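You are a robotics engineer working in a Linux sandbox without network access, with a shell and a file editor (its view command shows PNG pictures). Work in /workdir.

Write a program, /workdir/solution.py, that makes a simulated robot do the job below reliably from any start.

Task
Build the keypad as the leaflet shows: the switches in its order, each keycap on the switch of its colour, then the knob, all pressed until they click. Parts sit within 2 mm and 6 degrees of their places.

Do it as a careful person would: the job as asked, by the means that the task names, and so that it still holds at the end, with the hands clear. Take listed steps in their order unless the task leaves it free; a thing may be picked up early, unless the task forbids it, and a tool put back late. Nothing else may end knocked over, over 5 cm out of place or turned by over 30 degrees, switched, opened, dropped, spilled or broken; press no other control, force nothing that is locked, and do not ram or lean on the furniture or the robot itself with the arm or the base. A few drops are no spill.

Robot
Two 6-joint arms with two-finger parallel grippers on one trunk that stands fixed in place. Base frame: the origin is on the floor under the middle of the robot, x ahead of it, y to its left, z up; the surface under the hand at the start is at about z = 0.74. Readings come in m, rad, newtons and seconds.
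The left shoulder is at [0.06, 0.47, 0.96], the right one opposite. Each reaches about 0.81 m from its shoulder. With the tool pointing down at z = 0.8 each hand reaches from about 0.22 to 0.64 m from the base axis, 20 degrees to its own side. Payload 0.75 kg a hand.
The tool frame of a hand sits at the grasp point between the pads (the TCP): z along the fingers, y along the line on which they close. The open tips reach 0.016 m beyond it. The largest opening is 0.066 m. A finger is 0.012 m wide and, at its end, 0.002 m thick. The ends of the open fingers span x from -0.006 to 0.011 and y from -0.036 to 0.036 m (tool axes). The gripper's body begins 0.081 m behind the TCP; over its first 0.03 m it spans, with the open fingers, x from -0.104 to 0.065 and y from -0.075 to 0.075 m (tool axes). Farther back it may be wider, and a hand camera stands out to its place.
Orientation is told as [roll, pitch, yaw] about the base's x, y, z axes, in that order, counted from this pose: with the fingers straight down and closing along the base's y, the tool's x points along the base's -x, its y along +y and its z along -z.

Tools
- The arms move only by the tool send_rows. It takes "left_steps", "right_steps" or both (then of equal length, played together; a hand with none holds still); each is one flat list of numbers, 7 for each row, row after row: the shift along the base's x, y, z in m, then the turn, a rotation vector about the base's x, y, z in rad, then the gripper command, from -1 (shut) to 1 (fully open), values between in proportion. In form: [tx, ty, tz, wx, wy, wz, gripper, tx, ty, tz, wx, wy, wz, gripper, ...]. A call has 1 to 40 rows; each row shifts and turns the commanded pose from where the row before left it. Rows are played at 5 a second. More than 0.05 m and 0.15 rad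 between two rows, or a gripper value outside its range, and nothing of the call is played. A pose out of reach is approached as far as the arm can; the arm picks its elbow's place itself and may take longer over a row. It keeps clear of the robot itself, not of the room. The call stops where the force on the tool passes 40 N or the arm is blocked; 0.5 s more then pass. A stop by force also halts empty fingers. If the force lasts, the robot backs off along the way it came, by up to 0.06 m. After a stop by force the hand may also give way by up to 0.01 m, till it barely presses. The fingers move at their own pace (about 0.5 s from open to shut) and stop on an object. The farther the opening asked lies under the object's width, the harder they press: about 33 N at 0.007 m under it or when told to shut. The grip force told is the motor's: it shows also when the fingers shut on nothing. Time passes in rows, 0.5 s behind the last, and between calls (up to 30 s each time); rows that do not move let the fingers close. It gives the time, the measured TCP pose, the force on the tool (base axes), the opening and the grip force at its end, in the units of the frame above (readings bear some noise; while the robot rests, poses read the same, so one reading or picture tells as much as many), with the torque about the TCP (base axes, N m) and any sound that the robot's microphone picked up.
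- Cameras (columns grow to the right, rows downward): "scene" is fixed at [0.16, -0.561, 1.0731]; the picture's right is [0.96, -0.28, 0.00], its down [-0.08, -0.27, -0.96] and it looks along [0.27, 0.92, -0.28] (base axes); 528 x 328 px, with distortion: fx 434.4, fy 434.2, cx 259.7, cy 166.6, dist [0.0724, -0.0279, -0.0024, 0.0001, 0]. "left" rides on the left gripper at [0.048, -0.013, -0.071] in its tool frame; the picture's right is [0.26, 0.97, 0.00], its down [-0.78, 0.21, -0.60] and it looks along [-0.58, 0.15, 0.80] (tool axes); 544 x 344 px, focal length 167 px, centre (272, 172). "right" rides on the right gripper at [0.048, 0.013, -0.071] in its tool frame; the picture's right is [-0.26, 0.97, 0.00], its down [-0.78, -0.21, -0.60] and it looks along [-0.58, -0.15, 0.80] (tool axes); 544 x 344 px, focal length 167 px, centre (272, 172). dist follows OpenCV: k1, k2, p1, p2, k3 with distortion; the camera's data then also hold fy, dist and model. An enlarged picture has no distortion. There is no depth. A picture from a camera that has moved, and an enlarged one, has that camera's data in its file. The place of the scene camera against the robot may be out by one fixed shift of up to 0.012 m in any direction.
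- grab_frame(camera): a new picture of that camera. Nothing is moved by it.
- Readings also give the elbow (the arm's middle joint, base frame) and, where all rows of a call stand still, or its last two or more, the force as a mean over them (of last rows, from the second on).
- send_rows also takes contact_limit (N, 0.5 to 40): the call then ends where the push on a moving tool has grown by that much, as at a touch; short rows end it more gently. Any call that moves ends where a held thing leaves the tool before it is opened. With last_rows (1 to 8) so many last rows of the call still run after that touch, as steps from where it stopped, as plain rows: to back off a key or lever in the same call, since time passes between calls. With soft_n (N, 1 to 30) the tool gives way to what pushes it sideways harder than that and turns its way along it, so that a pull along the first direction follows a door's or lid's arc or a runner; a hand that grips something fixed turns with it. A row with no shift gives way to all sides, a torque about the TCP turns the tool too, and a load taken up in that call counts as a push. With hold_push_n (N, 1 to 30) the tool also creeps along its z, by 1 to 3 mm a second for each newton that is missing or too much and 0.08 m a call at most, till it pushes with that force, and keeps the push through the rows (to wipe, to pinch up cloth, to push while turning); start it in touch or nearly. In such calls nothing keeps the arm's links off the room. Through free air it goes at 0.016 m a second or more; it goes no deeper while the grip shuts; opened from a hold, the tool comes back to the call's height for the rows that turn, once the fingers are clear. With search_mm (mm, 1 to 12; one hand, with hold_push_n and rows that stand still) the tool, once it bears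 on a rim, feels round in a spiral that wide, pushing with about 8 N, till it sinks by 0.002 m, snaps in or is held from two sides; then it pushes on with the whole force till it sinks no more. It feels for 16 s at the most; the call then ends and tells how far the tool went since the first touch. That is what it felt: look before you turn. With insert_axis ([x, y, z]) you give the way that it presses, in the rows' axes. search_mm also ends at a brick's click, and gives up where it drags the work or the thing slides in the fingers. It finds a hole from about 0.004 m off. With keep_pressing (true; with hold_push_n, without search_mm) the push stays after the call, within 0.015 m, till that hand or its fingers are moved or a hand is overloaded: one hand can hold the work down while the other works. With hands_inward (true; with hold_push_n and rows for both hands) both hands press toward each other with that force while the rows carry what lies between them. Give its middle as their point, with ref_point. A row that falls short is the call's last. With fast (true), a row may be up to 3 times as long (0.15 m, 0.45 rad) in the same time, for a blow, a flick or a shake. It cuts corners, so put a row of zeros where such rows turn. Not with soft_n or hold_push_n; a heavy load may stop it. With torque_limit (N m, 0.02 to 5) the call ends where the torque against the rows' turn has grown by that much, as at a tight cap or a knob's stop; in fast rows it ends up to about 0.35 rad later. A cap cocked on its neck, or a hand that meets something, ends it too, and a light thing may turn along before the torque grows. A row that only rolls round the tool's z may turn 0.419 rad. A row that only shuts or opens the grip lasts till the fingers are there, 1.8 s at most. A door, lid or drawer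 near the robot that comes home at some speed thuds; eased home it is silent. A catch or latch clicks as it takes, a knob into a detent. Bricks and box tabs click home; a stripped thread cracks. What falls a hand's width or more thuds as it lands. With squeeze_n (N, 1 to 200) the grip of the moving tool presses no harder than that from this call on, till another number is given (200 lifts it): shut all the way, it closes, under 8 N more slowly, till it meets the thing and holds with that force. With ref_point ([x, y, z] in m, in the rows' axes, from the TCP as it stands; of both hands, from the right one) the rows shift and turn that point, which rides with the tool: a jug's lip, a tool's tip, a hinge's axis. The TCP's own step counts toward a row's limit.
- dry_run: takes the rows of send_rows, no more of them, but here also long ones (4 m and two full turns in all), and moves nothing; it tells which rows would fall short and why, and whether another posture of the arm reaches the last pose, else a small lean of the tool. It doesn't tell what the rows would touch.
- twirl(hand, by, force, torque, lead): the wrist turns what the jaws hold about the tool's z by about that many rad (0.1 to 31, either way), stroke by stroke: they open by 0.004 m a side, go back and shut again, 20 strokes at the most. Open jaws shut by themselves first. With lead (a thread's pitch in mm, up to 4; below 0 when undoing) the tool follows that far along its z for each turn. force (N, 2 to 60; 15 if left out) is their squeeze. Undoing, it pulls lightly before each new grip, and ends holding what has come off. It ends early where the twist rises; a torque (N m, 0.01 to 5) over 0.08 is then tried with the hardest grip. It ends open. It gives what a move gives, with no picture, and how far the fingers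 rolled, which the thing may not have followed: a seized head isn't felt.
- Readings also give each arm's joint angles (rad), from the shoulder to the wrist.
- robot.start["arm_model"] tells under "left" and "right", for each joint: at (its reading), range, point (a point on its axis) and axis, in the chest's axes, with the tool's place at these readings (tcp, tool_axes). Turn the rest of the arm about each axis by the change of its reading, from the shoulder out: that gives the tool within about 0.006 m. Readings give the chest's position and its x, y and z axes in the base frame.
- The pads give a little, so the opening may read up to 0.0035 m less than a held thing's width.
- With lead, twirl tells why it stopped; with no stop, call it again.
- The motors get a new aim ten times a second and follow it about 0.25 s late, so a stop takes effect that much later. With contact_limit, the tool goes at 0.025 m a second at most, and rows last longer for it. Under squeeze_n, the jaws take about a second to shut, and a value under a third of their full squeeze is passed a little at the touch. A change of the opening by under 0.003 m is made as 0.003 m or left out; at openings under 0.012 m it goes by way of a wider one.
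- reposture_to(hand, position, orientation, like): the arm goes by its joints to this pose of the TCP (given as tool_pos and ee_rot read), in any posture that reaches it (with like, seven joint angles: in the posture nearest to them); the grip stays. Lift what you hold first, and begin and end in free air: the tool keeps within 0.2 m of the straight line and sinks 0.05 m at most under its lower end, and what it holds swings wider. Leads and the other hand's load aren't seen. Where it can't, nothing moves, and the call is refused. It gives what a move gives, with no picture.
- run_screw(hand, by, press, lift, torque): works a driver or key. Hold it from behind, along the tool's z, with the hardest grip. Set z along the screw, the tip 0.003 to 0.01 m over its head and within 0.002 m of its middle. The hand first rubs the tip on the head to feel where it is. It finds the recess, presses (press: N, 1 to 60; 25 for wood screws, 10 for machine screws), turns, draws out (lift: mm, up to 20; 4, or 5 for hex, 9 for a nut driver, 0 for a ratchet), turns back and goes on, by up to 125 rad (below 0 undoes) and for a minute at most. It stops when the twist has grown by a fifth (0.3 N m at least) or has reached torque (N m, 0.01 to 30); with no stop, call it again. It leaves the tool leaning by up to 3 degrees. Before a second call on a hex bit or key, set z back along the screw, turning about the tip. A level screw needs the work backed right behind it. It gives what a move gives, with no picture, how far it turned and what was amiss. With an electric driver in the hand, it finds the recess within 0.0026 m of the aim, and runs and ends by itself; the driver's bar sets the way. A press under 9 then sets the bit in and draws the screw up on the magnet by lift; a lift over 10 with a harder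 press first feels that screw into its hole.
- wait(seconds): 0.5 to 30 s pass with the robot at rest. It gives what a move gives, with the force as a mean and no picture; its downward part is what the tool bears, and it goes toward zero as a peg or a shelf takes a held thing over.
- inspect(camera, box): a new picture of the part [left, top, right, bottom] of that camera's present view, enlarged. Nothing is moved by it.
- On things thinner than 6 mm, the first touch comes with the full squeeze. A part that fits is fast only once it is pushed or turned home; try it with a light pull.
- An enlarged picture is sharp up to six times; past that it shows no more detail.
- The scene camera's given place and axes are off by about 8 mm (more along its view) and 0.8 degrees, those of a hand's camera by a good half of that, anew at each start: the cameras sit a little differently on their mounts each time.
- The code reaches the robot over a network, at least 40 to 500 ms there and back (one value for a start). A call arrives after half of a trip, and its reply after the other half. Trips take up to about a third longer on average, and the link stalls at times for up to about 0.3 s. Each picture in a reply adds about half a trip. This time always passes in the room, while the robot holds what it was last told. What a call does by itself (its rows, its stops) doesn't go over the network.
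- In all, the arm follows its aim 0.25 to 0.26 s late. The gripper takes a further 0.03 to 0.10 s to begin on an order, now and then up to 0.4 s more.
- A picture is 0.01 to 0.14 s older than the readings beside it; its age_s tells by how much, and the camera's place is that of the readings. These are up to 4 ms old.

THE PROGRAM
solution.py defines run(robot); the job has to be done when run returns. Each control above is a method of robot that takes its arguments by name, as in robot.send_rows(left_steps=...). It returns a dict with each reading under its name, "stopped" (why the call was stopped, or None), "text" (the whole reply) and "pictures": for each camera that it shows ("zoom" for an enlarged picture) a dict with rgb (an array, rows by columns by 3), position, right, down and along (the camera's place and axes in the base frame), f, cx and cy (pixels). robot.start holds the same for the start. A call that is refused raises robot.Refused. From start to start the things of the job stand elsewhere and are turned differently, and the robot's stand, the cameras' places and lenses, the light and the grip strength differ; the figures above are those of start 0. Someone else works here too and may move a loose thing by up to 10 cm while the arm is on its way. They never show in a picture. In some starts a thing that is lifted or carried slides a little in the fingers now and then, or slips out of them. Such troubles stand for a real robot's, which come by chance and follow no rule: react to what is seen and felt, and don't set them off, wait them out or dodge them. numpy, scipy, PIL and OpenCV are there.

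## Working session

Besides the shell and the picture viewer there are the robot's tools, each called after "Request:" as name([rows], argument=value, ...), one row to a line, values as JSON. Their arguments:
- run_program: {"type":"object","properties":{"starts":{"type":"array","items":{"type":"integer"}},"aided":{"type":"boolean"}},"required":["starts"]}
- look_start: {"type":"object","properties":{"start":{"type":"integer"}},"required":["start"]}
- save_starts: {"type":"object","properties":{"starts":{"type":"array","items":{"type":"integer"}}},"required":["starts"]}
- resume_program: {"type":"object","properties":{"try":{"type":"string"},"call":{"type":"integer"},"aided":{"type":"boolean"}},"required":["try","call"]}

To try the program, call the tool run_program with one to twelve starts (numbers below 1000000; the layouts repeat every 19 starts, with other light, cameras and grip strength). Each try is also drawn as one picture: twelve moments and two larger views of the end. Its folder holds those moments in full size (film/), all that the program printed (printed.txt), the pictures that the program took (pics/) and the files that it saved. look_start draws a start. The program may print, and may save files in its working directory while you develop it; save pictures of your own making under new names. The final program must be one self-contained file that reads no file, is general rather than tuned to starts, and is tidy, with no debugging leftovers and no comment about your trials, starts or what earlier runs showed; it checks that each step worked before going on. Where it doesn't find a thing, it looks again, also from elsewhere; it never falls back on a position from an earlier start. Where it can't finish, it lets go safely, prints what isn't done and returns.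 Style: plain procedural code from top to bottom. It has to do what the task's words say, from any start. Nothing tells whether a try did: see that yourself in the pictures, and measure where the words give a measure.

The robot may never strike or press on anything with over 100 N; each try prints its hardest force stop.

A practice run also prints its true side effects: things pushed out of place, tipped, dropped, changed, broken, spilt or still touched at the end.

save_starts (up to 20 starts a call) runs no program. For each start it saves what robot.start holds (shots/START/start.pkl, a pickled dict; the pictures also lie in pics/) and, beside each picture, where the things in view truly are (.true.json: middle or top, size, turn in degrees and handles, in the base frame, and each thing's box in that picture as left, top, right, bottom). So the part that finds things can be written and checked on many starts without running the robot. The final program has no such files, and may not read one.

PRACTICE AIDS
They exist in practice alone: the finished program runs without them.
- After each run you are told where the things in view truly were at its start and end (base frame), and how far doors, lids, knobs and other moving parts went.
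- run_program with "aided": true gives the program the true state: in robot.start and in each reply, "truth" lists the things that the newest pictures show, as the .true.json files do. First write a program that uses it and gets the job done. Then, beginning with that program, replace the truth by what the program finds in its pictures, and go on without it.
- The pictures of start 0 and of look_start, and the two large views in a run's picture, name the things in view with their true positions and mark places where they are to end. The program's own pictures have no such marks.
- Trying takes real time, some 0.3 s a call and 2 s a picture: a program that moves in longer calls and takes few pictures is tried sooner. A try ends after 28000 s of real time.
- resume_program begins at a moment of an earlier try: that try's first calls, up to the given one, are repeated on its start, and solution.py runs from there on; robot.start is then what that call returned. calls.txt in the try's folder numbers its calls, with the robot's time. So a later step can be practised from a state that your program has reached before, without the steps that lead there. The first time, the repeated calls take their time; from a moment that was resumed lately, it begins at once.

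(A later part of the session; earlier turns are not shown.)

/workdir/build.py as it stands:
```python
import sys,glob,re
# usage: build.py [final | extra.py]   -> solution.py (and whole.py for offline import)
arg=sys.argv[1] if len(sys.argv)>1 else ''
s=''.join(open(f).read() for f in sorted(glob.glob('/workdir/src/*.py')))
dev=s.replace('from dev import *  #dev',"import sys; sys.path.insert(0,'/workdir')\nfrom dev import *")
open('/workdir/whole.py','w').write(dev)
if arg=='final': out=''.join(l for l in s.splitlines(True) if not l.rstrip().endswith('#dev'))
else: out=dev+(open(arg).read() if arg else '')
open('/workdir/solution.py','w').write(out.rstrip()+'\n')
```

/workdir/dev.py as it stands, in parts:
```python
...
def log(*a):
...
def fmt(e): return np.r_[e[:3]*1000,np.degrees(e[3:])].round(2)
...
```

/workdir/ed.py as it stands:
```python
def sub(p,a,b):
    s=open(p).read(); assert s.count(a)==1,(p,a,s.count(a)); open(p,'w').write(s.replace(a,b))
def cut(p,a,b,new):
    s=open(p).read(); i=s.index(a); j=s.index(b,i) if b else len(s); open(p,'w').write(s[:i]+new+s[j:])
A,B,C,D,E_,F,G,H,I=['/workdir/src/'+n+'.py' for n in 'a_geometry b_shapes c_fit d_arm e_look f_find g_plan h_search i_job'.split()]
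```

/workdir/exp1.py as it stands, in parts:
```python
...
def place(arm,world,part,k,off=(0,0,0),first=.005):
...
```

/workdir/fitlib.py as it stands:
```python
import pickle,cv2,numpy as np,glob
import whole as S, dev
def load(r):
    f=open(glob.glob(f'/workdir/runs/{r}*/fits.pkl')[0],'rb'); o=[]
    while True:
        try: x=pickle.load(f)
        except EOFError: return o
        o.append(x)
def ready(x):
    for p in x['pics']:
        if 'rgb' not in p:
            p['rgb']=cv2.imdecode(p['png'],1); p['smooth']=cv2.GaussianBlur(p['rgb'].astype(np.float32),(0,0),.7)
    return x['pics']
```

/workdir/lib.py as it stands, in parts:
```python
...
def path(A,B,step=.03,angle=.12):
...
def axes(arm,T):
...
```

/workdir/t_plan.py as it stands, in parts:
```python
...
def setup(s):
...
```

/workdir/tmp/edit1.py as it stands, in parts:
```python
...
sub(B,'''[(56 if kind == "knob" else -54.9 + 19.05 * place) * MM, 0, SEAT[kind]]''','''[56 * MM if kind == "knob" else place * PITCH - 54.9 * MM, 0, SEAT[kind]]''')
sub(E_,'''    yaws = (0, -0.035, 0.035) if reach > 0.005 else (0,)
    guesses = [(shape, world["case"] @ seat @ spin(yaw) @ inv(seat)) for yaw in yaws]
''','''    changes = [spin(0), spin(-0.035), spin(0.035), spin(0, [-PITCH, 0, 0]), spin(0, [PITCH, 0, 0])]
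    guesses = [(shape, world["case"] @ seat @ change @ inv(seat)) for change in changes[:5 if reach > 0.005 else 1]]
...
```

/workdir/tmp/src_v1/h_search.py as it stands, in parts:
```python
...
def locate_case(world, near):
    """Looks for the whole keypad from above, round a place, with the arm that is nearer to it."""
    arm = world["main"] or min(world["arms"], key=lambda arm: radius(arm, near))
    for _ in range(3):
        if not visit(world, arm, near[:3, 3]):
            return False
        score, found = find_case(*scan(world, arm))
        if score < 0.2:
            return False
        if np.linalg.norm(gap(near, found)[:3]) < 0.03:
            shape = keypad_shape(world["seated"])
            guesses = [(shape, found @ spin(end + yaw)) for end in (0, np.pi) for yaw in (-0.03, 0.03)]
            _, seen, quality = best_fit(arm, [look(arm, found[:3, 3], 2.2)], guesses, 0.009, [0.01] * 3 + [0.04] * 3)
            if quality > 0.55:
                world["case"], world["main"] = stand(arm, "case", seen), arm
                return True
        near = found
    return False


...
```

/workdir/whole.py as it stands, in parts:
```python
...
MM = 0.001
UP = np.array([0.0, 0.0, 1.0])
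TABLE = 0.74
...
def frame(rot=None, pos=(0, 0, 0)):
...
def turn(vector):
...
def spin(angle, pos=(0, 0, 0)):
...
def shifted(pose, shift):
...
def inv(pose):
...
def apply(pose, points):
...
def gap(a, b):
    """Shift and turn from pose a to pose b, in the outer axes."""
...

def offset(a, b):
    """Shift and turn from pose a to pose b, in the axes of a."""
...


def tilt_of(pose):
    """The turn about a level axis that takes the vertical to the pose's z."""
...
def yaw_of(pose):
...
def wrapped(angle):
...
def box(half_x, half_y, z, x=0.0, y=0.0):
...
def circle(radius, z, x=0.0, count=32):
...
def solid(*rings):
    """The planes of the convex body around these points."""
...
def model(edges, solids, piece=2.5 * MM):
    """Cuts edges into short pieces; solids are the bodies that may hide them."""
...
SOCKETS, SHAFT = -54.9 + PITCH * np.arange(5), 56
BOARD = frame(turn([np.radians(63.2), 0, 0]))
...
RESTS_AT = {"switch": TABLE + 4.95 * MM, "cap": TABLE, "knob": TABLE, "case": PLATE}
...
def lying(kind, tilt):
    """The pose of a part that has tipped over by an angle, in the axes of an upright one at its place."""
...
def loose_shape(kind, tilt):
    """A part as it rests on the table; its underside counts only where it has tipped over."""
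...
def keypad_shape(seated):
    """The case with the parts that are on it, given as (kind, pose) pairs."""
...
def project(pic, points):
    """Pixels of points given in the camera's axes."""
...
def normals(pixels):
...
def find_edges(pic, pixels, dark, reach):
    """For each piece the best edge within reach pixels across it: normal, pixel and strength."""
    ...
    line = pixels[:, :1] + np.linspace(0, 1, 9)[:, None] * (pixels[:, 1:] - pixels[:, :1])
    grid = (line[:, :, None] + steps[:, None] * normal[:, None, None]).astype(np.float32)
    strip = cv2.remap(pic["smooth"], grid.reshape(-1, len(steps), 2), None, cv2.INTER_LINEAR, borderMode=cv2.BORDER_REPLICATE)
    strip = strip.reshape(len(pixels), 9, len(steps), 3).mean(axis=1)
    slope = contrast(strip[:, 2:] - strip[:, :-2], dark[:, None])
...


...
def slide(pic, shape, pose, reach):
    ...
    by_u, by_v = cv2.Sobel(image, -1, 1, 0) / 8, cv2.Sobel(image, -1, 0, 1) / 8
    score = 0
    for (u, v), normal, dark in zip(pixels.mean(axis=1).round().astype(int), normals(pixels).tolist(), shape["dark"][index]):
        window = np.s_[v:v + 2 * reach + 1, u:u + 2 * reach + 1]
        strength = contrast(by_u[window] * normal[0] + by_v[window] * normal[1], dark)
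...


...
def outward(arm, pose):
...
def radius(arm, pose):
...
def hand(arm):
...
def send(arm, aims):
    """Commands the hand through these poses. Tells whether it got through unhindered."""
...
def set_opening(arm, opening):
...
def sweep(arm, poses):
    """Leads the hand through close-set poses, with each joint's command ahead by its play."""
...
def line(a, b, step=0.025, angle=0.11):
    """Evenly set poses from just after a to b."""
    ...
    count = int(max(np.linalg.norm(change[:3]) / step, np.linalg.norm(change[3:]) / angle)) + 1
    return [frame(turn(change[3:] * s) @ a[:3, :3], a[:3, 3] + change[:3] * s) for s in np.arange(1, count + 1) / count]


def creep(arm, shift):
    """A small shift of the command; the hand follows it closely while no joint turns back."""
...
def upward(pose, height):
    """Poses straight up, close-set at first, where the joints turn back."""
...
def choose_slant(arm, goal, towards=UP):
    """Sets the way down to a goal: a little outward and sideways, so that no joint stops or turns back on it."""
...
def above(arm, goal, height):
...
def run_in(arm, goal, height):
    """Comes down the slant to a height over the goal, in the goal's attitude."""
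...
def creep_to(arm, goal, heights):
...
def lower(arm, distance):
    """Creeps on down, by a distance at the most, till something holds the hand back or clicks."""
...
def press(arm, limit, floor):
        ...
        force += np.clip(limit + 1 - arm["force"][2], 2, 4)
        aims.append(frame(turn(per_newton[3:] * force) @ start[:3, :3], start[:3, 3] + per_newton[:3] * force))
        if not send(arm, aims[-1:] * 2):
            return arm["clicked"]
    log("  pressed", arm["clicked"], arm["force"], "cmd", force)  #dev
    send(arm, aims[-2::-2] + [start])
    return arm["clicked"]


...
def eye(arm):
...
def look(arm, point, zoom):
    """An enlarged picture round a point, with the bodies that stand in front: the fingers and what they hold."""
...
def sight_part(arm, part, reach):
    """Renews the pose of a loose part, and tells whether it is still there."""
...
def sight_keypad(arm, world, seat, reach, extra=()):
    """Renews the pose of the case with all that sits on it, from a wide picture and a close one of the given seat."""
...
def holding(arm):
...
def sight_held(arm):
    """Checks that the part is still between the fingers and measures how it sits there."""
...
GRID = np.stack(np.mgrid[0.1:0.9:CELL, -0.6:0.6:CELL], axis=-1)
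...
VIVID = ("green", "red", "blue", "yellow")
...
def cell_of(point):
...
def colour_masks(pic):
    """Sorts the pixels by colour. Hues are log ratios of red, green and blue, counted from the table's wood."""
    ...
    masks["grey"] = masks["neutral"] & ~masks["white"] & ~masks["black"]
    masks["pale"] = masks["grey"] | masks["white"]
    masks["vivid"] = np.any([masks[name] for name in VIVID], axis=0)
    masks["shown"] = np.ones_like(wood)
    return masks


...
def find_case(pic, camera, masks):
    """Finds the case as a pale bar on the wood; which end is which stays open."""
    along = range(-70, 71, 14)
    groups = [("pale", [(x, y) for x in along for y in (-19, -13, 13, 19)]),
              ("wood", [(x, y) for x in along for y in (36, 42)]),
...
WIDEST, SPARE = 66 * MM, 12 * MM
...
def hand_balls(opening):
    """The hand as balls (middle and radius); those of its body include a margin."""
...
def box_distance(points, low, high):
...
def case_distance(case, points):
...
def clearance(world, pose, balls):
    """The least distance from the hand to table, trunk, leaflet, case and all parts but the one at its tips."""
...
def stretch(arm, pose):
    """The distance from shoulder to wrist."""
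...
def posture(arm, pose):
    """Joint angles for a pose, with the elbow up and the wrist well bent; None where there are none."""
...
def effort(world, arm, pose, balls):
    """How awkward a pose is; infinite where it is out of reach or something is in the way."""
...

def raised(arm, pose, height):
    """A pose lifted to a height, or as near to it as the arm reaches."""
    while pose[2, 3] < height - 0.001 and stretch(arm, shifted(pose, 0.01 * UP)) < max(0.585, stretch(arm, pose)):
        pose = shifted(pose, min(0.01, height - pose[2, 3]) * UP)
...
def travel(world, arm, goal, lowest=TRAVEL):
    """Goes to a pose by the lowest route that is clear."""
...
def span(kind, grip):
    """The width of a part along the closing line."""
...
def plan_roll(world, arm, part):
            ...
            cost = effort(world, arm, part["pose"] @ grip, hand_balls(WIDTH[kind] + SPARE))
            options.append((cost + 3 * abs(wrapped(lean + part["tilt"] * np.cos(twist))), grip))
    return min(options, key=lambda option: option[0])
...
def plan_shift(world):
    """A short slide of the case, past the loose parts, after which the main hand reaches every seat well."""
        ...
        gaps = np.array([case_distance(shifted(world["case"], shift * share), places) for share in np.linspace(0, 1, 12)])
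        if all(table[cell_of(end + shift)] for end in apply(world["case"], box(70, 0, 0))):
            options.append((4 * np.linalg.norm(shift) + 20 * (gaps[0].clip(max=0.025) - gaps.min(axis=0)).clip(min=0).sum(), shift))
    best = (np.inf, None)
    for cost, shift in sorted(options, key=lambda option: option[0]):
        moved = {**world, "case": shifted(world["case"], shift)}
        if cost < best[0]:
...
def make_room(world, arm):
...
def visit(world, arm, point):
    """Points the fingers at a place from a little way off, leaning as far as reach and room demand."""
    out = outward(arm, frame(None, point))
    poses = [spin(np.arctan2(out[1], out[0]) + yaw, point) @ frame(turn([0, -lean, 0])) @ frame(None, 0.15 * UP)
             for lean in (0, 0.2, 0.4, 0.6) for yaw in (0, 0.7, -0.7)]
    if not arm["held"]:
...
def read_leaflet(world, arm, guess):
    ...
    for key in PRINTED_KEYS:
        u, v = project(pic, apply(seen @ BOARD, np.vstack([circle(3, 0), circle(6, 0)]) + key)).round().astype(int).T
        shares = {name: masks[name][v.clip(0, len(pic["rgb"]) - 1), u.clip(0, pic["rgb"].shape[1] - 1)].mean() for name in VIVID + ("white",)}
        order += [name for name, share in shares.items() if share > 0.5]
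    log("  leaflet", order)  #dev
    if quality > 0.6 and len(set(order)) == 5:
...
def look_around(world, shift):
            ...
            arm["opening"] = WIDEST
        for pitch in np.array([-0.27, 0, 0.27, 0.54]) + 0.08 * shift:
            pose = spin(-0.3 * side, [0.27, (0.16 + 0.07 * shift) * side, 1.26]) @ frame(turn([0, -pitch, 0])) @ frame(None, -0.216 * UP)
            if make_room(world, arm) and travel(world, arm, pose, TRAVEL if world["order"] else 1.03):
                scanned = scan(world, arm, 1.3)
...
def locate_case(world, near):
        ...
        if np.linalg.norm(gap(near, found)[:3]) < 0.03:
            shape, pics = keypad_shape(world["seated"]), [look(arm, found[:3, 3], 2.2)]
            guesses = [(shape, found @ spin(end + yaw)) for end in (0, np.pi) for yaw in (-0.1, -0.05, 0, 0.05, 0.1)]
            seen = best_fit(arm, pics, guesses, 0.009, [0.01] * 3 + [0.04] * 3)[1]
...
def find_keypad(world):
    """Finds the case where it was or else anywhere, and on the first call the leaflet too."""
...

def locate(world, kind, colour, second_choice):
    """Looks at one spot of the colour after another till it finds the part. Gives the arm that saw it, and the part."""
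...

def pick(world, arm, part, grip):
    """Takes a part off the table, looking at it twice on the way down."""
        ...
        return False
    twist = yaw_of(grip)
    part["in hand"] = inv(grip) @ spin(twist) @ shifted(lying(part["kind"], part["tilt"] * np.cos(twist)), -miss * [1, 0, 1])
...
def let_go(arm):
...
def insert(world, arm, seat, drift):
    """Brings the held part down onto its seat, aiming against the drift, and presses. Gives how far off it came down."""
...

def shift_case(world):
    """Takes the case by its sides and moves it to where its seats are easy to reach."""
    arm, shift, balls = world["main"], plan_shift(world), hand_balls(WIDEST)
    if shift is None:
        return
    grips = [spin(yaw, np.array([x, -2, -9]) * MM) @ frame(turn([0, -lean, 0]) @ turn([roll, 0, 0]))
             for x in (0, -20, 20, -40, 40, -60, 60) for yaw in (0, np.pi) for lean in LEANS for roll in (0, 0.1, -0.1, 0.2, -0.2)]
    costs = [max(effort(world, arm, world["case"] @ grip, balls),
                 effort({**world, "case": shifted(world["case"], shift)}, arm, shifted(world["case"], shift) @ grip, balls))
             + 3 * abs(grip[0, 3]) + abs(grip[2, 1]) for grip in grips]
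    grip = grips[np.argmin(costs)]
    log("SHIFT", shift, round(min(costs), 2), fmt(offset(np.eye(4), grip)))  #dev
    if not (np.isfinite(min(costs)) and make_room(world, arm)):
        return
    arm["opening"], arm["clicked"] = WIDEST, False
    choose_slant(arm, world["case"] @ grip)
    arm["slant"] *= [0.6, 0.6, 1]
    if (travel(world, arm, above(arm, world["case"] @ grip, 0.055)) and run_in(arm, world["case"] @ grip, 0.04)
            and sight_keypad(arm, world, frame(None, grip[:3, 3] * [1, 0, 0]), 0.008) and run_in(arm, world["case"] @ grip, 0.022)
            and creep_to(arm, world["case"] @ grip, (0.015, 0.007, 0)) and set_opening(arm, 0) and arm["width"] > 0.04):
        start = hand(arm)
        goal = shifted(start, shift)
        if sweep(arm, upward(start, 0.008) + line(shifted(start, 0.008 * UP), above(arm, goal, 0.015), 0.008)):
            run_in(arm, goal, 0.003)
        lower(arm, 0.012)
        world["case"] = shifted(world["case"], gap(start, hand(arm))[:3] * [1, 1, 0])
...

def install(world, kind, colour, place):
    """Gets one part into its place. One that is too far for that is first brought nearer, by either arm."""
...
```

```bash
cd /workdir && cat > tmp/t_case.py <<'E'
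import sys; sys.path.insert(0,'/workdir')
from fitlib import *
import whole as W, numpy as np
W.log=lambda *a:None
for run,ns in (('038_start236',[213,214,216,217,220,221,223,224,225,227,228,231,232,234,235,236,237,238,239,243]),('038_start229',None),('038_start240',None)):
    R=[r for r in load(run) if r['name']=='scan']
    if ns is None: ns=[r['n'] for r in R if len(r['seated'])>=5][::2]
    for r in R:
        if r['n'] in ns:
            pic=ready(r)[0]; m=W.colour_masks(pic)
            a=W.find_case(pic,r['eye'],m)
            b=W.find_case(pic,r['eye'],{**m,'pale':m['pale']|m['vivid']})
            print(run,r['n'],len(r['seated']),'case',(r['case'][:2,3]*1000).round(),*[f"| {s:.2f} {(p[:2,3]*1000).round()} {np.degrees(W.yaw_of(p))%180:.0f}" for s,p in (a,b)])
E
python3 tmp/t_case.py
```

```text
038_start236 213 6 case [259. 106.] | 0.53 [340. 136.] 164 | 0.61 [340. 136.] 168
038_start236 214 6 case [259. 106.] | 0.16 [292. 108.] 72 | 0.18 [338. 142.] 8
038_start236 216 6 case [259. 106.] | 0.27 [284. 106.] 84 | 0.27 [284. 106.] 84
038_start236 217 6 case [259. 106.] | 0.29 [374. 134.] 160 | 0.31 [376. 134.] 160
038_start236 220 6 case [259. 106.] | 0.36 [302. 154.] 172 | 0.41 [306. 152.] 172
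038_start236 221 6 case [259. 106.] | 0.27 [348. 138.] 168 | 0.34 [384. 140.] 8
038_start236 223 6 case [259. 106.] | 0.23 [334. 136.] 156 | 0.38 [334. 136.] 156
038_start236 224 6 case [259. 106.] | 0.17 [340. 146.] 8 | 0.19 [338. 144.] 8
038_start236 225 6 case [259. 106.] | 0.16 [348. 106.] 52 | 0.24 [398. 122.] 148
038_start236 227 6 case [259. 106.] | 0.65 [332. 138.] 160 | 0.71 [332. 138.] 160
038_start236 228 6 case [259. 106.] | 0.18 [396. 116.] 124 | 0.22 [410. 170.] 56
038_start236 231 6 case [259. 106.] | 0.27 [318. 146.] 176 | 0.34 [320. 146.] 176
038_start236 232 6 case [259. 106.] | 0.17 [400. 134.] 0 | 0.24 [410. 150.] 40
038_start236 234 6 case [259. 106.] | 0.18 [284. 108.] 76 | 0.20 [336. 142.] 12
038_start236 235 6 case [259. 106.] | 0.22 [284. 116.] 80 | 0.31 [342. 136.] 156
038_start236 236 6 case [259. 106.] | 0.30 [336. 140.] 164 | 0.34 [336. 140.] 168
038_start236 237 6 case [259. 106.] | 0.16 [340. 146.] 8 | 0.19 [338. 142.] 8
038_start236 238 6 case [259. 106.] | 0.25 [268. 102.] 84 | 0.25 [268. 102.] 84
038_start236 239 6 case [259. 106.] | 0.44 [332. 142.] 160 | 0.49 [332. 142.] 160
038_start236 243 6 case [259. 106.] | 0.19 [382. 142.] 32 | 0.29 [382. 142.] 32
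038_start229 105 5 case [478. 173.] | 0.89 [492. 164.] 172 | 0.92 [494. 164.] 176
038_start229 107 5 case [478. 173.] | 0.83 [492. 172.] 172 | 0.87 [492. 174.] 172
038_start229 109 5 case [478. 173.] | 0.14 [610. -82.] 164 | 0.14 [610. -82.] 164
038_start229 111 5 case [478. 173.] | 0.51 [492. 198.] 172 | 0.62 [492. 196.] 172
038_start229 113 5 case [478. 173.] | 0.94 [492. 172.] 176 | 0.97 [492. 172.] 176
038_start229 129 5 case [478. 174.] | 0.80 [496. 170.] 172 | 0.85 [498. 170.] 172
038_start229 131 5 case [478. 174.] | 0.19 [552. 152.] 124 | 0.27 [544. 148.] 80
038_start229 133 5 case [478. 174.] | 0.14 [616. -78.] 168 | 0.17 [356. 196.] 52
038_start229 135 5 case [478. 174.] | 0.20 [532. 184.] 76 | 0.29 [530. 170.] 80
038_start229 141 5 case [478. 174.] | 0.77 [486. 170.] 176 | 0.79 [486. 172.] 176
038_start229 161 6 case [477. 175.] | 0.51 [484. 172.] 172 | 0.62 [486. 172.] 172
038_start229 188 8 case [479. 174.] | 0.25 [414. 184.] 164 | 0.25 [424. 178.] 176
038_start229 196 8 case [479. 174.] | 0.27 [460. 180.] 4 | 0.30 [446. 180.] 4
038_start229 204 8 case [479. 174.] | 0.28 [450. 176.] 4 | 0.30 [448. 178.] 4
038_start229 212 8 case [479. 174.] | 0.29 [450. 176.] 4 | 0.31 [450. 176.] 4
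038_start229 228 9 case [479. 174.] | 0.76 [484. 174.] 176 | 0.81 [486. 174.] 176
038_start229 248 10 case [515. 121.] | 0.22 [516. 178.] 176 | 0.25 [516. 180.] 176
038_start229 250 10 case [515. 121.] | 0.71 [500. 174.] 176 | 0.78 [502. 176.] 176
038_start229 252 10 case [515. 121.] | 0.52 [494. 184.] 176 | 0.60 [496. 186.] 0
038_start229 254 10 case [515. 121.] | 0.11 [ 574. -100.] 16 | 0.11 [ 574. -100.] 16
038_start229 256 10 case [515. 121.] | 0.29 [432. 244.] 92 | 0.34 [452. 200.] 172
038_start229 258 10 case [515. 121.] | 0.15 [488. 186.] 28 | 0.19 [526. 200.] 48
038_start229 260 10 case [515. 121.] | 0.32 [496. 178.] 172 | 0.40 [496. 178.] 172
038_start229 262 10 case [515. 121.] | 0.55 [490. 184.] 176 | 0.66 [492. 184.] 176
038_start229 264 10 case [515. 121.] | 0.14 [612. -86.] 168 | 0.14 [612. -86.] 168
038_start229 266 10 case [515. 121.] | 0.35 [488. 198.] 176 | 0.50 [488. 198.] 176
038_start229 268 10 case [515. 121.] | 0.19 [484. 180.] 4 | 0.22 [486. 180.] 4
038_start229 270 10 case [515. 121.] | 0.14 [622. 294.] 8 | 0.14 [622. 294.] 8
038_start229 272 10 case [515. 121.] | 0.47 [486. 184.] 172 | 0.61 [490. 184.] 172
038_start229 274 10 case [515. 121.] | 0.14 [614. -86.] 164 | 0.14 [614. -86.] 164
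038_start229 276 10 case [515. 121.] | 0.15 [436. 152.] 80 | 0.25 [534. 188.] 136
038_start229 278 10 case [515. 121.] | 0.23 [484. 180.] 4 | 0.25 [484. 180.] 4
038_start240 111 5 case [345. -15.] | 0.05 [572. 298.] 152 | 0.09 [518. 342.] 156
038_start240 128 6 case [395.  -2.] | 0.24 [374.  -6.] 12 | 0.28 [366.  -8.] 12
038_start240 143 7 case [343. -10.] | 0.13 [674. 330.] 68 | 0.15 [532. 250.] 64
038_start240 145 7 case [343. -10.] | 0.15 [404. -40.] 116 | 0.22 [404. -42.] 116
038_start240 147 7 case [343. -10.] | 0.14 [634. -48.] 76 | 0.14 [634. -48.] 76
038_start240 149 7 case [343. -10.] | 0.20 [412.  24.] 12 | 0.25 [412.  20.] 8
038_start240 151 7 case [343. -10.] | 0.09 [602. 212.] 164 | 0.14 [520. 268.] 80
038_start240 166 8 case [341. -13.] | 0.17 [392.  -6.] 48 | 0.23 [394.  -4.] 52
038_start240 175 8 case [343. -13.] | 0.13 [654. 322.] 100 | 0.15 [610. 306.] 168
038_start240 177 8 case [343. -13.] | 0.15 [406. -40.] 116 | 0.21 [402. -44.] 108
038_start240 179 8 case [343. -13.] | 0.14 [634. -48.] 76 | 0.14 [634. -48.] 76
038_start240 181 8 case [343. -13.] | 0.20 [412.  20.] 8 | 0.25 [398.  46.] 64
038_start240 183 8 case [343. -13.] | 0.68 [340. -12.] 4 | 0.77 [340. -12.] 4
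038_start240 187 8 case [343. -13.] | 0.43 [336. -14.] 4 | 0.48 [336. -14.] 4
038_start240 189 8 case [343. -13.] | 0.13 [662. 352.] 100 | 0.13 [662. 352.] 100
038_start240 191 8 case [343. -13.] | 0.72 [336.  10.] 8 | 0.87 [336.   8.] 8
038_start240 193 8 case [343. -13.] | 0.14 [638. -54.] 84 | 0.14 [638. -54.] 84
```

```bash
cd /workdir && cp -r src tmp/src_038 && cat > tmp/e1.py <<'E'
import sys; sys.path.insert(0,'/workdir')
from ed import *
cut(I,'def pick(world','    twist = yaw_of(grip)','''def straddle(world, arm, part, grip):
    """Brings the open fingers round a loose part, looking twice on the way. Gives how far off they are, or None."""
    for _ in range(3):
        if not (travel(world, arm, above(arm, part["pose"] @ grip, 0.062))
                and run_in(arm, part["pose"] @ grip, 0.048) and sight_part(arm, part, 0.012)
                and run_in(arm, part["pose"] @ grip, 0.018) and sight_part(arm, part, 0.003)):
            return None
        arrived = creep_to(arm, part["pose"] @ grip, (0.01, 0.005, 0))
        squared = part["pose"] @ spin(yaw_of(grip))
        miss = squared[:3, :3].T @ gap(part["pose"] @ grip, hand(arm))[:3]
        log("  before grip", miss * 1000, arm["force"])  #dev
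        if arrived and (np.abs(miss) < np.array([2.5, 4, 1.3]) * MM).all():
            return miss
    return None


def pick(world, arm, part, grip):
    """Takes a part off the table, and tells whether it is in the fingers."""
    arm["opening"] = span(part["kind"], grip) + SPARE
    choose_slant(arm, part["pose"])
    miss = straddle(world, arm, part, grip)
    if miss is None:
        world["failed"].append(part["pose"] @ grip)
        return False
''')
sub(G,'cost + 3 * abs(wrapped(lean','cost + 2.5 * abs(wrapped(lean')
sub(H,'''    """Points the fingers at a place from a little way off, leaning as far as reach and room demand."""
    out = outward(arm, frame(None, point))
    poses = [spin(np.arctan2(out[1], out[0]) + yaw, point) @ frame(turn([0, -lean, 0])) @ frame(None, 0.15 * UP)
''','''    """Points the fingers at a place, leaning as reach and room demand. A held part hides less from farther off."""
    out, back = outward(arm, frame(None, point)), frame(None, (0.27 if arm["held"] else 0.15) * UP)
    poses = [spin(np.arctan2(out[1], out[0]) + yaw, point) @ frame(turn([0, -lean, 0])) @ back
''')
sub(H,'''            shape, pics = keypad_shape(world["seated"]), [look(arm, found[:3, 3], 2.2)]
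''','''            shape = keypad_shape(world["seated"])
            pics = [look(arm, found[:3, 3], 9 * np.linalg.norm(gap(eye(arm), found)[:3]))]
''')
sub(F,'''    masks["pale"] = masks["grey"] | masks["white"]
    masks["vivid"] = np.any([masks[name] for name in VIVID], axis=0)
''','''    masks["vivid"] = np.any([masks[name] for name in VIVID], axis=0)
    masks["keypad"] = masks["grey"] | masks["white"] | masks["vivid"]
''')
sub(F,'groups = [("pale", ','groups = [("keypad", ')
sub(F,'Finds the case as a pale bar on the wood','Finds the case as a bar on the wood')
E
python3 tmp/e1.py && python3 build.py && cat > tmp/t_vis.py <<'E'
import sys; sys.path.insert(0,'/workdir')
import whole as W, numpy as np, pickle
print(open('t_plan.py').read()[:1500])
E
python3 tmp/t_vis.py
```

```text
import pickle,numpy as np,sys,json,glob,re
import dev; dev.OUT.append(open('/dev/null','w'))
from whole import *
from reach import truth
class R:
    def __init__(s,n): s.start=pickle.load(open(f'shots/{n}/start.pkl','rb'))
    def grab_frame(s,camera): return s.start
KIND={'switch':'switch','keycap':'cap','knob':'knob'}
def setup(s):
    th=truth(s); r=R(s); arms=[new_arm(r,n) for n in('left','right')]
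    c=th['keypad case']; case=spin(np.radians(c['yaw']),[*c['centre'][:2],PLATE])@frame(None,[0,.003,0])
    l=th.get('keypad leaflet')
    l=l or {2:dict(yaw=-94.5,centre=[.815,.11]),11:dict(yaw=-79,centre=[.784,.196])}.get(s)
    leaf=l and spin(np.radians(l['yaw']),[*l['centre'][:2],TABLE])@frame(None,[0,-.0965,0])
    parts=[]
    for n,t in th.items():
        k=KIND.get(n.split()[-1])
        if k and 'speaker' not in n: parts.append(dict(kind=k,colour='black' if k=='knob' else n.split()[0],pose=spin(np.radians(t['yaw']),[*t['centre'][:2],RESTS_AT[k]])))
    w=dict(arms=arms,case=case,leaflet=leaf,order=['green','red','white','blue','yellow'],seated=[],failed=[],spots=[(p['colour'],np.append(p['pose'][:2,3],TABLE)) for p in parts],table=np.ones(GRID.shape[:2],bool))
    w['main']=min(arms,key=lambda a:radius(a,case))
    return w,parts
if __name__=='__main__':
  import time
  for s in (map(int,sys.argv[1:]) if sys.argv[1:] else range(19)):
    w,parts=setup(s); m=w['main']
    out=[]; worst=0
    for k,pl in [('switch',0),('switch',4),('knob',0)]:
        c,l=min((plan_s
```

```bash
cd /workdir && cat > tmp/t_vis.py <<'E'
import sys; sys.path.insert(0,'/workdir')
from t_plan import *
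for s in range(19):
    w,parts=setup(s); arm=w['main']; res=[]
    for d in ([0,0],[.08,0],[-.08,0],[0,.08],[0,-.08]):
        point=w['case'][:3,3]+[*d,0]
        out=outward(arm,frame(None,point)); r=[]
        for back in (.15,.27):
            ok=None
            for lean in (0,.2,.4,.6):
                for yaw in (0,.7,-.7):
                    pose=spin(np.arctan2(out[1],out[0])+yaw,point)@frame(turn([0,-lean,0]))@frame(None,back*UP)
                    if ok is None and stretch(arm,pose)<.575 and posture(arm,pose) is not None and clearance(w,pose,hand_balls(WIDEST))>.02: ok=(lean,yaw)
            r.append(ok)
        res.append(r)
    print(s,round(radius(arm,w['case']),2),res)
E
python3 tmp/t_vis.py
```

```text
0 0.49 [[(0, 0), (0, 0)], [(0.2, 0), (0.2, 0)], [(0, 0), (0, 0)], [(0, 0), (0, 0)], [(0.2, 0), (0.2, 0)]]
1 0.51 [[(0, 0), (0.2, 0)], [(0.2, 0), (0.2, 0)], [(0, 0), (0, 0)], [(0, 0), (0, 0)], [(0.2, 0), (0.2, 0)]]
2 0.59 [[(0.2, 0), (0.2, 0)], [(0.4, 0), (0.4, 0)], [(0, 0), (0.2, 0)], [(0.2, 0), (0.2, 0)], [(0.4, 0), (0.4, 0)]]
3 0.51 [[(0, 0), (0.2, 0)], [(0.2, 0), (0.2, 0)], [(0, 0), (0, 0)], [(0, 0), (0, 0)], [(0.2, 0), (0.2, 0)]]
4 0.47 [[(0, 0), (0, 0)], [(0, 0), (0.2, 0)], [(0, 0), (0, 0)], [(0, 0), (0, 0)], [(0, 0), (0.2, 0)]]
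5 0.59 [[(0.2, 0), (0.2, 0)], [(0.4, 0), (0.4, 0)], [(0, 0), (0.2, 0)], [(0, 0), (0.2, 0)], [(0.4, 0), (0.4, 0)]]
6 0.44 [[(0, 0), (0, 0)], [(0, 0), (0, 0)], [(0, 0), (0, 0)], [(0, 0), (0, 0)], [(0, 0), (0, 0)]]
7 0.57 [[(0.2, 0), (0.2, 0)], [(0.4, 0), (0.4, 0)], [(0, 0), (0.2, 0)], [(0, 0), (0.2, 0)], [(0.4, 0), (0.4, 0)]]
8 0.43 [[(0, 0), (0, 0)], [(0, 0), (0, 0)], [(0, 0), (0, 0)], [(0, 0), (0, 0)], [(0, 0), (0.2, 0)]]
9 0.49 [[(0, 0), (0, 0)], [(0.2, 0), (0.2, 0)], [(0, 0), (0, 0)], [(0, 0), (0, 0)], [(0, 0), (0.2, 0)]]
10 0.51 [[(0, 0), (0.2, 0)], [(0.2, 0), (0.2, 0)], [(0, 0), (0, 0)], [(0, 0), (0, 0)], [(0.2, 0), (0.2, 0)]]
11 0.55 [[(0.2, 0), (0.2, 0)], [(0.4, 0), (0.4, 0)], [(0, 0), (0, 0)], [(0, 0), (0.2, 0)], [(0.2, 0), (0.2, 0)]]
12 0.54 [[(0, 0), (0.2, 0)], [(0.2, 0), (0.2, 0)], [(0, 0), (0.2, 0)], [(0.2, 0), (0.4, 0)], [(0, 0), (0, 0)]]
13 0.49 [[(0, 0), (0, 0)], [(0, 0), (0.2, 0)], [(0, 0), (0, 0)], [(0, 0), (0.2, 0)], [(0, 0), (0, 0)]]
14 0.48 [[(0, 0), (0, 0)], [(0.2, 0), (0.2, 0)], [(0, 0), (0, 0)], [(0, 0), (0, 0)], [(0, 0), (0.2, 0)]]
15 0.55 [[(0.2, 0), (0.2, 0)], [(0.2, 0), (0.4, 0)], [(0, 0), (0.2, 0)], [(0, 0), (0, 0.7)], [(0.2, 0), (0.4, 0)]]
16 0.56 [[(0.2, 0), (0.2, 0)], [(0.2, 0), (0.4, 0)], [(0, 0), (0.2, 0)], [(0, 0), (0.2, 0)], [(0.2, 0), (0.4, 0)]]
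17 0.51 [[(0, 0), (0.2, 0)], [(0.2, 0), (0.2, 0)], [(0, 0), (0, 0)], [(0.2, 0), (0.2, 0)], [(0, 0), (0, 0)]]
18 0.56 [[(0.2, 0), (0.2, 0)], [(0.2, 0), (0.4, 0)], [(0, 0), (0.2, 0)], [(0, 0), (0.2, 0)], [(0.2, 0), (0.4, 0)]]
```

```bash
cd /workdir && grep -n '.\{121,\}' src/*.py | grep -v '#dev$' | awk '{print length($0)": "$0}' | cut -c1-220
```

```text
142: src/b_shapes.py:74:    return model(edges, [solid(circle(3, 0, SHAFT, 12), circle(3, 11.5, SHAFT, 12), circle(2.1, 13.5, SHAFT, 12))], 4 * MM)
142: src/c_fit.py:53:    strip = cv2.remap(pic["smooth"], grid.reshape(-1, len(steps), 2), None, cv2.INTER_LINEAR, borderMode=cv2.BORDER_REPLICATE)
143: src/c_fit.py:72:                marks.append((pic, shape["pieces"][index].mean(axis=1), *find_edges(pic, pixels, shape["dark"][index], reach)))
145: src/c_fit.py:79:                slope = np.c_[normal, -(normal * seen[:, :2]).sum(axis=1) / seen[:, 2]] * (pic["f"] / seen[:, 2:]) @ pose[:3, :3]
142: src/c_fit.py:96:    image = cv2.copyMakeBorder(cv2.GaussianBlur(pic["smooth"], (0, 0), 1.2), reach, reach, reach, reach, cv2.BORDER_REPLICATE)
141: src/c_fit.py:99:    for (u, v), normal, dark in zip(pixels.mean(axis=1).round().astype(int), normals(pixels).tolist(), shape["dark"][index]):
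144: src/d_arm.py:133:        aims += line(aims[-1] if aims else arm["aim"], frame(turn(bias[3:]) @ aim[:3, :3], aim[:3, 3] + bias[:3]), 0.045, 0.14)
147: src/d_arm.py:186:        if not creep(arm, arm["slant"] * [0.001, 0.001, 0.0025]) or arm["clicked"] or asked - (start - arm["read"][2, 3]) > 0.002:
139: src/e_look.py:12:    reply = arm["robot"].inspect(camera=arm["name"], box=[float(value) for value in (*(centre - half), *(centre + half))])
145: src/e_look.py:81:    guesses = [(shape, world["case"] @ seat @ spin(yaw) @ inv(seat)) for yaw in ((0, -0.035, 0.035) if reach > 0.005 else (0,))]
142: src/g_plan.py:33:    distances = [np.where(balls[:, 3] > 0, points[:, 2] - TABLE, 1), box_distance(points, (-1, -0.6, 0), (0.164, 0.6, 0.87))]
144: src/g_plan.py:42:            distances.append(np.maximum(np.linalg.norm((points - place)[:, :2], axis=1) - 0.012, points[:, 2] - TABLE - 0.016))
145: src/g_plan.py:72:    return (np.linalg.norm(tilt_of(pose)) + 0.4 * failures + 15 * max(0, stretch(arm, pose) - 0.568) + 50 * max(0, 0.008 - room)
139: src/g_plan.py:85:    """Poses up to a height, across by the joints' shortest way, and down to the goal; None where that is out of reach."""
141: src/g_plan.py:160:    """Effort and grip for a loose part, and whether that grip also serves at its seat, given the efforts there by lean."""
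140: src/g_plan.py:207:        gaps = np.array([case_distance(shifted(world["case"], shift * share), places) for share in np.linspace(0, 1, 12)])
150: src/g_plan.py:209:            options.append((4 * np.linalg.norm(shift) + 20 * (gaps[0].clip(max=0.025) - gaps.min(axis=0)).clip(min=0).sum(), shift))
146: src/h_search.py:23:        if stretch(arm, pose) < 0.575 and posture(arm, pose) is not None and clearance(world, pose, hand_balls(WIDEST)) > 0.02:
161: src/h_search.py:54:        shares = {name: masks[name][v.clip(0, len(pic["rgb"]) - 1), u.clip(0, pic["rgb"].shape[1] - 1)].mean() for name in VIVID + ("white",)}
156: src/h_search.py:71:            pose = spin(-0.3 * side, [0.27, (0.16 + 0.07 * shift) * side, 1.26]) @ frame(turn([0, -pitch, 0])) @ frame(None, -0.216 * UP)
145: src/h_search.py:118:    upright = [(other, 0, yaw) for other in (("knob",) if hue == "black" else ("switch", "cap")) for yaw in range(0, 90, 18)]
152: src/h_search.py:122:        guesses = [(loose_shape(other, tilt), spin(np.radians(yaw), [*place[:2], RESTS_AT[other]])) for other, tilt, yaw in options]
170: src/h_search.py:143:            arm = sorted(world["arms"], key=lambda arm: max(radius(arm, frame(None, place)), 0.58) + 0.05 * (arm is not world["main"]))[second_choice]
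141: src/i_job.py:34:    part["in hand"] = inv(grip) @ spin(twist) @ shifted(lying(part["kind"], part["tilt"] * np.cos(twist)), -miss * [1, 0, 1])
137: src/i_job.py:74:    """Brings the held part down onto its seat, aiming against the drift, and presses. Gives how far off it came down."""
144: src/i_job.py:109:        if not (travel(world, arm, above(arm, goal, 0.042)) and holding(arm) and run_in(arm, goal, 0.028) and sight_held(arm)):
140: src/i_job.py:128:    """Presses with the shut fingertips on a part that stands a height over its seat, in the attitude that the hand has."""
151: src/i_job.py:133:        if run_in(arm, goal, 0.015) and creep_to(arm, goal, (0.01, 0.005, 0)) and np.linalg.norm(gap(hand(arm), goal)[:2]) < 1.8 * MM:
148: src/i_job.py:164:             for x in (0, -20, 20, -40, 40, -60, 60) for yaw in (0, np.pi) for lean in LEANS for roll in (0, 0.1, -0.1, 0.2, -0.2)]
141: src/i_job.py:166:                 effort({**world, "case": shifted(world["case"], shift)}, arm, shifted(world["case"], shift) @ grip, balls))
147: src/i_job.py:176:            and sight_keypad(arm, world, frame(None, grip[:3, 3] * [1, 0, 0]), 0.008) and run_in(arm, world["case"] @ grip, 0.022)
144: src/i_job.py:221:    world = {"arms": arms, "main": None, "case": None, "leaflet": None, "order": None, "seated": [], "spots": [], "failed": [],
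142: src/i_job.py:230:        print("Not done: " + ", ".join(f"{colour} {kind}" for kind, colour, _ in steps) if steps else "The keypad is built.")
```

```bash
cd /workdir && cat > tmp/e2.py <<'E'
import sys; sys.path.insert(0,'/workdir')
from ed import *
sub(B,'''    return model(edges, [solid(circle(3, 0, SHAFT, 12), circle(3, 11.5, SHAFT, 12), circle(2.1, 13.5, SHAFT, 12))], 4 * MM)
''','''    shaft = solid(circle(3, 0, SHAFT, 12), circle(3, 11.5, SHAFT, 12), circle(2.1, 13.5, SHAFT, 12))
    return model(edges, [shaft], 4 * MM)
''')
sub(C,'''    grid = (line[:, :, None] + steps[:, None] * normal[:, None, None]).astype(np.float32)
    strip = cv2.remap(pic["smooth"], grid.reshape(-1, len(steps), 2), None, cv2.INTER_LINEAR, borderMode=cv2.BORDER_REPLICATE)
''','''    grid = (line[:, :, None] + steps[:, None] * normal[:, None, None]).astype(np.float32).reshape(-1, len(steps), 2)
    strip = cv2.remap(pic["smooth"], grid, None, cv2.INTER_LINEAR, borderMode=cv2.BORDER_REPLICATE)
''')
sub(C,'''                marks.append((pic, shape["pieces"][index].mean(axis=1), *find_edges(pic, pixels, shape["dark"][index], reach)))
''','''                edges = find_edges(pic, pixels, shape["dark"][index], reach)
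                marks.append((pic, shape["pieces"][index].mean(axis=1), *edges))
''')
sub(C,'''                slope = np.c_[normal, -(normal * seen[:, :2]).sum(axis=1) / seen[:, 2]] * (pic["f"] / seen[:, 2:]) @ pose[:3, :3]
''','''                across = np.c_[normal, -(normal * seen[:, :2]).sum(axis=1) / seen[:, 2]]
                slope = across * (pic["f"] / seen[:, 2:]) @ pose[:3, :3]
''')
sub(C,'''    image = cv2.copyMakeBorder(cv2.GaussianBlur(pic["smooth"], (0, 0), 1.2), reach, reach, reach, reach, cv2.BORDER_REPLICATE)
''','''    image = cv2.GaussianBlur(pic["smooth"], (0, 0), 1.2)
    image = cv2.copyMakeBorder(image, reach, reach, reach, reach, cv2.BORDER_REPLICATE)
''')
sub(C,'''    score = 0
    for (u, v), normal, dark in zip(pixels.mean(axis=1).round().astype(int), normals(pixels).tolist(), shape["dark"][index]):
''','''    middles, score = pixels.mean(axis=1).round().astype(int), 0
    for (u, v), normal, dark in zip(middles, normals(pixels).tolist(), shape["dark"][index]):
''')
sub(D,'''        aims += line(aims[-1] if aims else arm["aim"], frame(turn(bias[3:]) @ aim[:3, :3], aim[:3, 3] + bias[:3]), 0.045, 0.14)
''','''        aims += line(aims[-1] if aims else arm["aim"], changed(aim, bias), 0.045, 0.14)
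''')
sub(A,'''def offset(a, b):''','''def changed(pose, change):
    """A pose after a shift and a turn in the outer axes."""
    return frame(turn(change[3:]) @ pose[:3, :3], pose[:3, 3] + change[:3])


def offset(a, b):''')
sub(D,'''    return [frame(turn(change[3:] * s) @ a[:3, :3], a[:3, 3] + change[:3] * s) for s in np.arange(1, count + 1) / count]
''','''    return [changed(a, change * share) for share in np.arange(1, count + 1) / count]
''')
sub(D,'''aims.append(frame(turn(per_newton[3:] * force) @ start[:3, :3], start[:3, 3] + per_newton[:3] * force))''','''aims.append(changed(start, per_newton * force))''')
sub(D,'''        if not creep(arm, arm["slant"] * [0.001, 0.001, 0.0025]) or arm["clicked"] or asked - (start - arm["read"][2, 3]) > 0.002:
            return True
    return False
''','''        moved = creep(arm, arm["slant"] * [0.001, 0.001, 0.0025])
        if not moved or arm["clicked"] or asked - (start - arm["read"][2, 3]) > 0.002:
            break
''')
sub(D,'''            return arm["clicked"]
    log("  pressed"''','''            return
    log("  pressed"''')
sub(D,'''    send(arm, aims[-2::-2] + [start])
    return arm["clicked"]
''','''    send(arm, aims[-2::-2] + [start])
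''')
sub(E_,'''    reply = arm["robot"].inspect(camera=arm["name"], box=[float(value) for value in (*(centre - half), *(centre + half))])
''','''    reply = arm["robot"].inspect(camera=arm["name"], box=np.r_[centre - half, centre + half].tolist())
''')
sub(E_,'''    guesses = [(shape, world["case"] @ seat @ spin(yaw) @ inv(seat)) for yaw in ((0, -0.035, 0.035) if reach > 0.005 else (0,))]
''','''    yaws = (0, -0.035, 0.035) if reach > 0.005 else (0,)
    guesses = [(shape, world["case"] @ seat @ spin(yaw) @ inv(seat)) for yaw in yaws]
''')
sub(G,'''    distances = [np.where(balls[:, 3] > 0, points[:, 2] - TABLE, 1), box_distance(points, (-1, -0.6, 0), (0.164, 0.6, 0.87))]
''','''    distances = [np.where(balls[:, 3] > 0, points[:, 2] - TABLE, 1),
                 box_distance(points, (-1, -0.6, 0), (0.164, 0.6, 0.87))]
''')
sub(G,'''            distances.append(np.maximum(np.linalg.norm((points - place)[:, :2], axis=1) - 0.012, points[:, 2] - TABLE - 0.016))
''','''            beside = np.linalg.norm((points - place)[:, :2], axis=1) - 0.012
            distances.append(np.maximum(beside, points[:, 2] - TABLE - 0.016))
''')
cut(G,'''    return (np.linalg.norm(tilt_of(pose)) + 0.4 * failures''','''

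def raised''','''    strain = (15 * max(0, stretch(arm, pose) - 0.568) + 6 * max(0, joints[1] + 0.08 - arm["range"][1, 1])
              + 0.2 * max(0, 0.7 - joints[4]) + 0.02 * abs(joints[5] - arm["joints"][5]))
    crowding = 50 * max(0, 0.008 - room) + 3 * max(0, overhang - 0.3)
    return np.linalg.norm(tilt_of(pose)) + strain + crowding + 0.4 * failures
''')
sub(G,'''"""Poses up to a height, across by the joints' shortest way, and down to the goal; None where that is out of reach."""''','''"""Poses up to a height, across by the joints' shortest way, and down to the goal; None if out of reach."""''')
sub(G,'''"""Effort and grip for a loose part, and whether that grip also serves at its seat, given the efforts there by lean."""''','''"""Effort and grip for a loose part, and whether the grip also serves at the seat, whose efforts are by lean."""''')
sub(G,'''        gaps = np.array([case_distance(shifted(world["case"], shift * share), places) for share in np.linspace(0, 1, 12)])
        if all(table[cell_of(end + shift)] for end in apply(world["case"], box(70, 0, 0))):
            options.append((4 * np.linalg.norm(shift) + 20 * (gaps[0].clip(max=0.025) - gaps.min(axis=0)).clip(min=0).sum(), shift))
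''','''        if all(table[cell_of(end + shift)] for end in apply(world["case"], box(70, 0, 0))):
            gaps = np.array([case_distance(shifted(world["case"], step), places) for step in np.linspace(0, shift, 12)])
            crowding = (gaps[0].clip(max=0.025) - gaps.min(axis=0)).clip(min=0).sum()
            options.append((4 * np.linalg.norm(shift) + 20 * crowding, shift))
''')
sub(H,'''        if stretch(arm, pose) < 0.575 and posture(arm, pose) is not None and clearance(world, pose, hand_balls(WIDEST)) > 0.02:
''','''        if (stretch(arm, pose) < 0.575 and posture(arm, pose) is not None
                and clearance(world, pose, hand_balls(WIDEST)) > 0.02):
''')
sub(H,'''        u, v = project(pic, apply(seen @ BOARD, np.vstack([circle(3, 0), circle(6, 0)]) + key)).round().astype(int).T
        shares = {name: masks[name][v.clip(0, len(pic["rgb"]) - 1), u.clip(0, pic["rgb"].shape[1] - 1)].mean() for name in VIVID + ("white",)}
        order += [name for name, share in shares.items() if share > 0.5]
''','''        pixels = project(pic, apply(seen @ BOARD, np.vstack([circle(3, 0), circle(6, 0)]) + key))
        u, v = pixels.round().astype(int).clip(0, np.array(pic["rgb"].shape[1::-1]) - 1).T
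        order += [name for name in VIVID + ("white",) if masks[name][v, u].mean() > 0.5]
''')
sub(H,'''        for pitch in np.array([-0.27, 0, 0.27, 0.54]) + 0.08 * shift:
            pose = spin(-0.3 * side, [0.27, (0.16 + 0.07 * shift) * side, 1.26]) @ frame(turn([0, -pitch, 0])) @ frame(None, -0.216 * UP)
''','''        wrist = spin(-0.3 * side, [0.27, (0.16 + 0.07 * shift) * side, 1.26])
        for pitch in np.array([-0.27, 0, 0.27, 0.54]) + 0.08 * shift:
            pose = wrist @ frame(turn([0, -pitch, 0])) @ frame(None, -0.216 * UP)
''')
sub(H,'''    upright = [(other, 0, yaw) for other in (("knob",) if hue == "black" else ("switch", "cap")) for yaw in range(0, 90, 18)]
''','''    kinds = ("knob",) if hue == "black" else ("switch", "cap")
    upright = [(other, 0, yaw) for other in kinds for yaw in range(0, 90, 18)]
''')
sub(H,'''        guesses = [(loose_shape(other, tilt), spin(np.radians(yaw), [*place[:2], RESTS_AT[other]])) for other, tilt, yaw in options]
''','''        guesses = [(loose_shape(other, tilt), spin(np.radians(yaw), [*place[:2], RESTS_AT[other]]))
                   for other, tilt, yaw in options]
''')
sub(H,'''            arm = sorted(world["arms"], key=lambda arm: max(radius(arm, frame(None, place)), 0.58) + 0.05 * (arm is not world["main"]))[second_choice]
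''','''            arm = arms_for(world, place)[second_choice]
''')
sub(H,'''def locate(world, kind''','''def arms_for(world, place):
    """The arms, the better one for a place first: the main arm, unless it is clearly too far off."""
    return sorted(world["arms"],
                  key=lambda arm: max(radius(arm, frame(None, place)), 0.58) + 0.05 * (arm is not world["main"]))


def locate(world, kind''')
sub(I,'''    part["in hand"] = inv(grip) @ spin(twist) @ shifted(lying(part["kind"], part["tilt"] * np.cos(twist)), -miss * [1, 0, 1])
''','''    squared = shifted(lying(part["kind"], part["tilt"] * np.cos(twist)), -miss * [1, 0, 1])
    part["in hand"] = inv(grip) @ spin(twist) @ squared
''')
sub(I,'''"""Brings the held part down onto its seat, aiming against the drift, and presses. Gives how far off it came down."""''','''"""Lowers the held part onto its seat, aiming against the drift, and presses. Gives how far off it came down."""''')
sub(I,'''        if not (travel(world, arm, above(arm, goal, 0.042)) and holding(arm) and run_in(arm, goal, 0.028) and sight_held(arm)):
''','''        if not (travel(world, arm, above(arm, goal, 0.042)) and holding(arm)
                and run_in(arm, goal, 0.028) and sight_held(arm)):
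''')
sub(I,'''"""Presses with the shut fingertips on a part that stands a height over its seat, in the attitude that the hand has."""''','''"""Presses with the shut fingertips on a part that stands a height over its seat."""''')
sub(I,'''        if run_in(arm, goal, 0.015) and creep_to(arm, goal, (0.01, 0.005, 0)) and np.linalg.norm(gap(hand(arm), goal)[:2]) < 1.8 * MM:
''','''        arrived = run_in(arm, goal, 0.015) and creep_to(arm, goal, (0.01, 0.005, 0))
        if arrived and np.linalg.norm(gap(hand(arm), goal)[:2]) < 1.8 * MM:
''')
cut(I,'def shift_case(world):','def install(','''def shift_case(world):
    """Takes the case by its sides and moves it to where its seats are easy to reach."""
    arm, shift = world["main"], plan_shift(world)
    grip = None if shift is None else plan_case_grip(world, shift)
    log("SHIFT", shift, grip is not None and fmt(offset(np.eye(4), grip)))  #dev
    if grip is None or not make_room(world, arm):
        return
    arm["opening"], arm["clicked"] = WIDEST, False
    choose_slant(arm, world["case"] @ grip)
    arm["slant"] *= [0.6, 0.6, 1]
    if (travel(world, arm, above(arm, world["case"] @ grip, 0.055)) and run_in(arm, world["case"] @ grip, 0.04)
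            and sight_keypad(arm, world, frame(None, grip[:3, 3] * [1, 0, 0]), 0.008)
            and run_in(arm, world["case"] @ grip, 0.022) and creep_to(arm, world["case"] @ grip, (0.015, 0.007, 0))
            and set_opening(arm, 0) and arm["width"] > 0.04):
        start = hand(arm)
        goal = shifted(start, shift)
        if sweep(arm, upward(start, 0.008) + line(shifted(start, 0.008 * UP), above(arm, goal, 0.015), 0.008)):
            run_in(arm, goal, 0.003)
        lower(arm, 0.012)
        world["case"] = shifted(world["case"], gap(start, hand(arm))[:3] * [1, 1, 0])
    let_go(arm)
    find_keypad(world)


''')
open(G,'a').write('''

def plan_case_grip(world, shift):
    """The main hand's pose in the case's axes that serves best before and after a slide; None where none does."""
    moved, balls = {**world, "case": shifted(world["case"], shift)}, hand_balls(WIDEST)
    grips = [spin(yaw, np.array([x, -2, -9]) * MM) @ frame(turn([0, -lean, 0]) @ turn([roll, 0, 0]))
             for x in (0, -20, 20, -40, 40, -60, 60) for yaw in (0, np.pi)
             for lean in LEANS for roll in (0, 0.1, -0.1, 0.2, -0.2)]
    costs = [max(effort(state, world["main"], state["case"] @ grip, balls) for state in (world, moved))
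             + 3 * abs(grip[0, 3]) + abs(grip[2, 1]) for grip in grips]
    return grips[np.argmin(costs)] if np.isfinite(min(costs)) else None
''')
sub(I,'''    world = {"arms": arms, "main": None, "case": None, "leaflet": None, "order": None, "seated": [], "spots": [], "failed": [],
             "table": np.zeros(GRID.shape[:2], bool)}
''','''    world = {"arms": arms, "main": None, "case": None, "leaflet": None, "order": None,
             "seated": [], "spots": [], "failed": [], "table": np.zeros(GRID.shape[:2], bool)}
''')
sub(I,'''        print("Not done: " + ", ".join(f"{colour} {kind}" for kind, colour, _ in steps) if steps else "The keypad is built.")
''','''        left = ", ".join(f"{colour} {kind}" for kind, colour, _ in steps)
        print(f"Not done: {left}." if left else "The keypad is built.")
''')
E
python3 tmp/e2.py && python3 build.py && grep -n '.\{121,\}' src/*.py | grep -v '#dev$' | cut -c1-200; grep -n "lower(\|press(" src/*.py | cut -c1-160; tail -c 300 src/g_plan.py; python3 -c "import whole"; python3 -m pyflakes whole.py 2>&1 | grep -v "may be undefined" | head
```

```text
src/d_arm.py:182:def lower(arm, distance):
src/d_arm.py:191:def press(arm, limit, floor):
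src/i_job.py:58:                lower(arm, 0.02)
src/i_job.py:60:        lower(arm, hand(arm)[2, 3] - TABLE)
src/i_job.py:89:    lower(arm, MEETS[kind] + 0.002)
src/i_job.py:94:    press(arm, FIRM if is_in(off) and kind != "switch" else LIGHT, goal[2, 3] - MEETS[kind] - 2 * MM)
src/i_job.py:138:            lower(arm, height + 0.005)
src/i_job.py:139:            press(arm, FIRM, home[2, 3] - 4 * MM)
src/i_job.py:179:        lower(arm, 0.012)
ean in LEANS for roll in (0, 0.1, -0.1, 0.2, -0.2)]
    costs = [max(effort(state, world["main"], state["case"] @ grip, balls) for state in (world, moved))
             + 3 * abs(grip[0, 3]) + abs(grip[2, 1]) for grip in grips]
    return grips[np.argmin(costs)] if np.isfinite(min(costs)) else None
python3.13: No module named pyflakes
```

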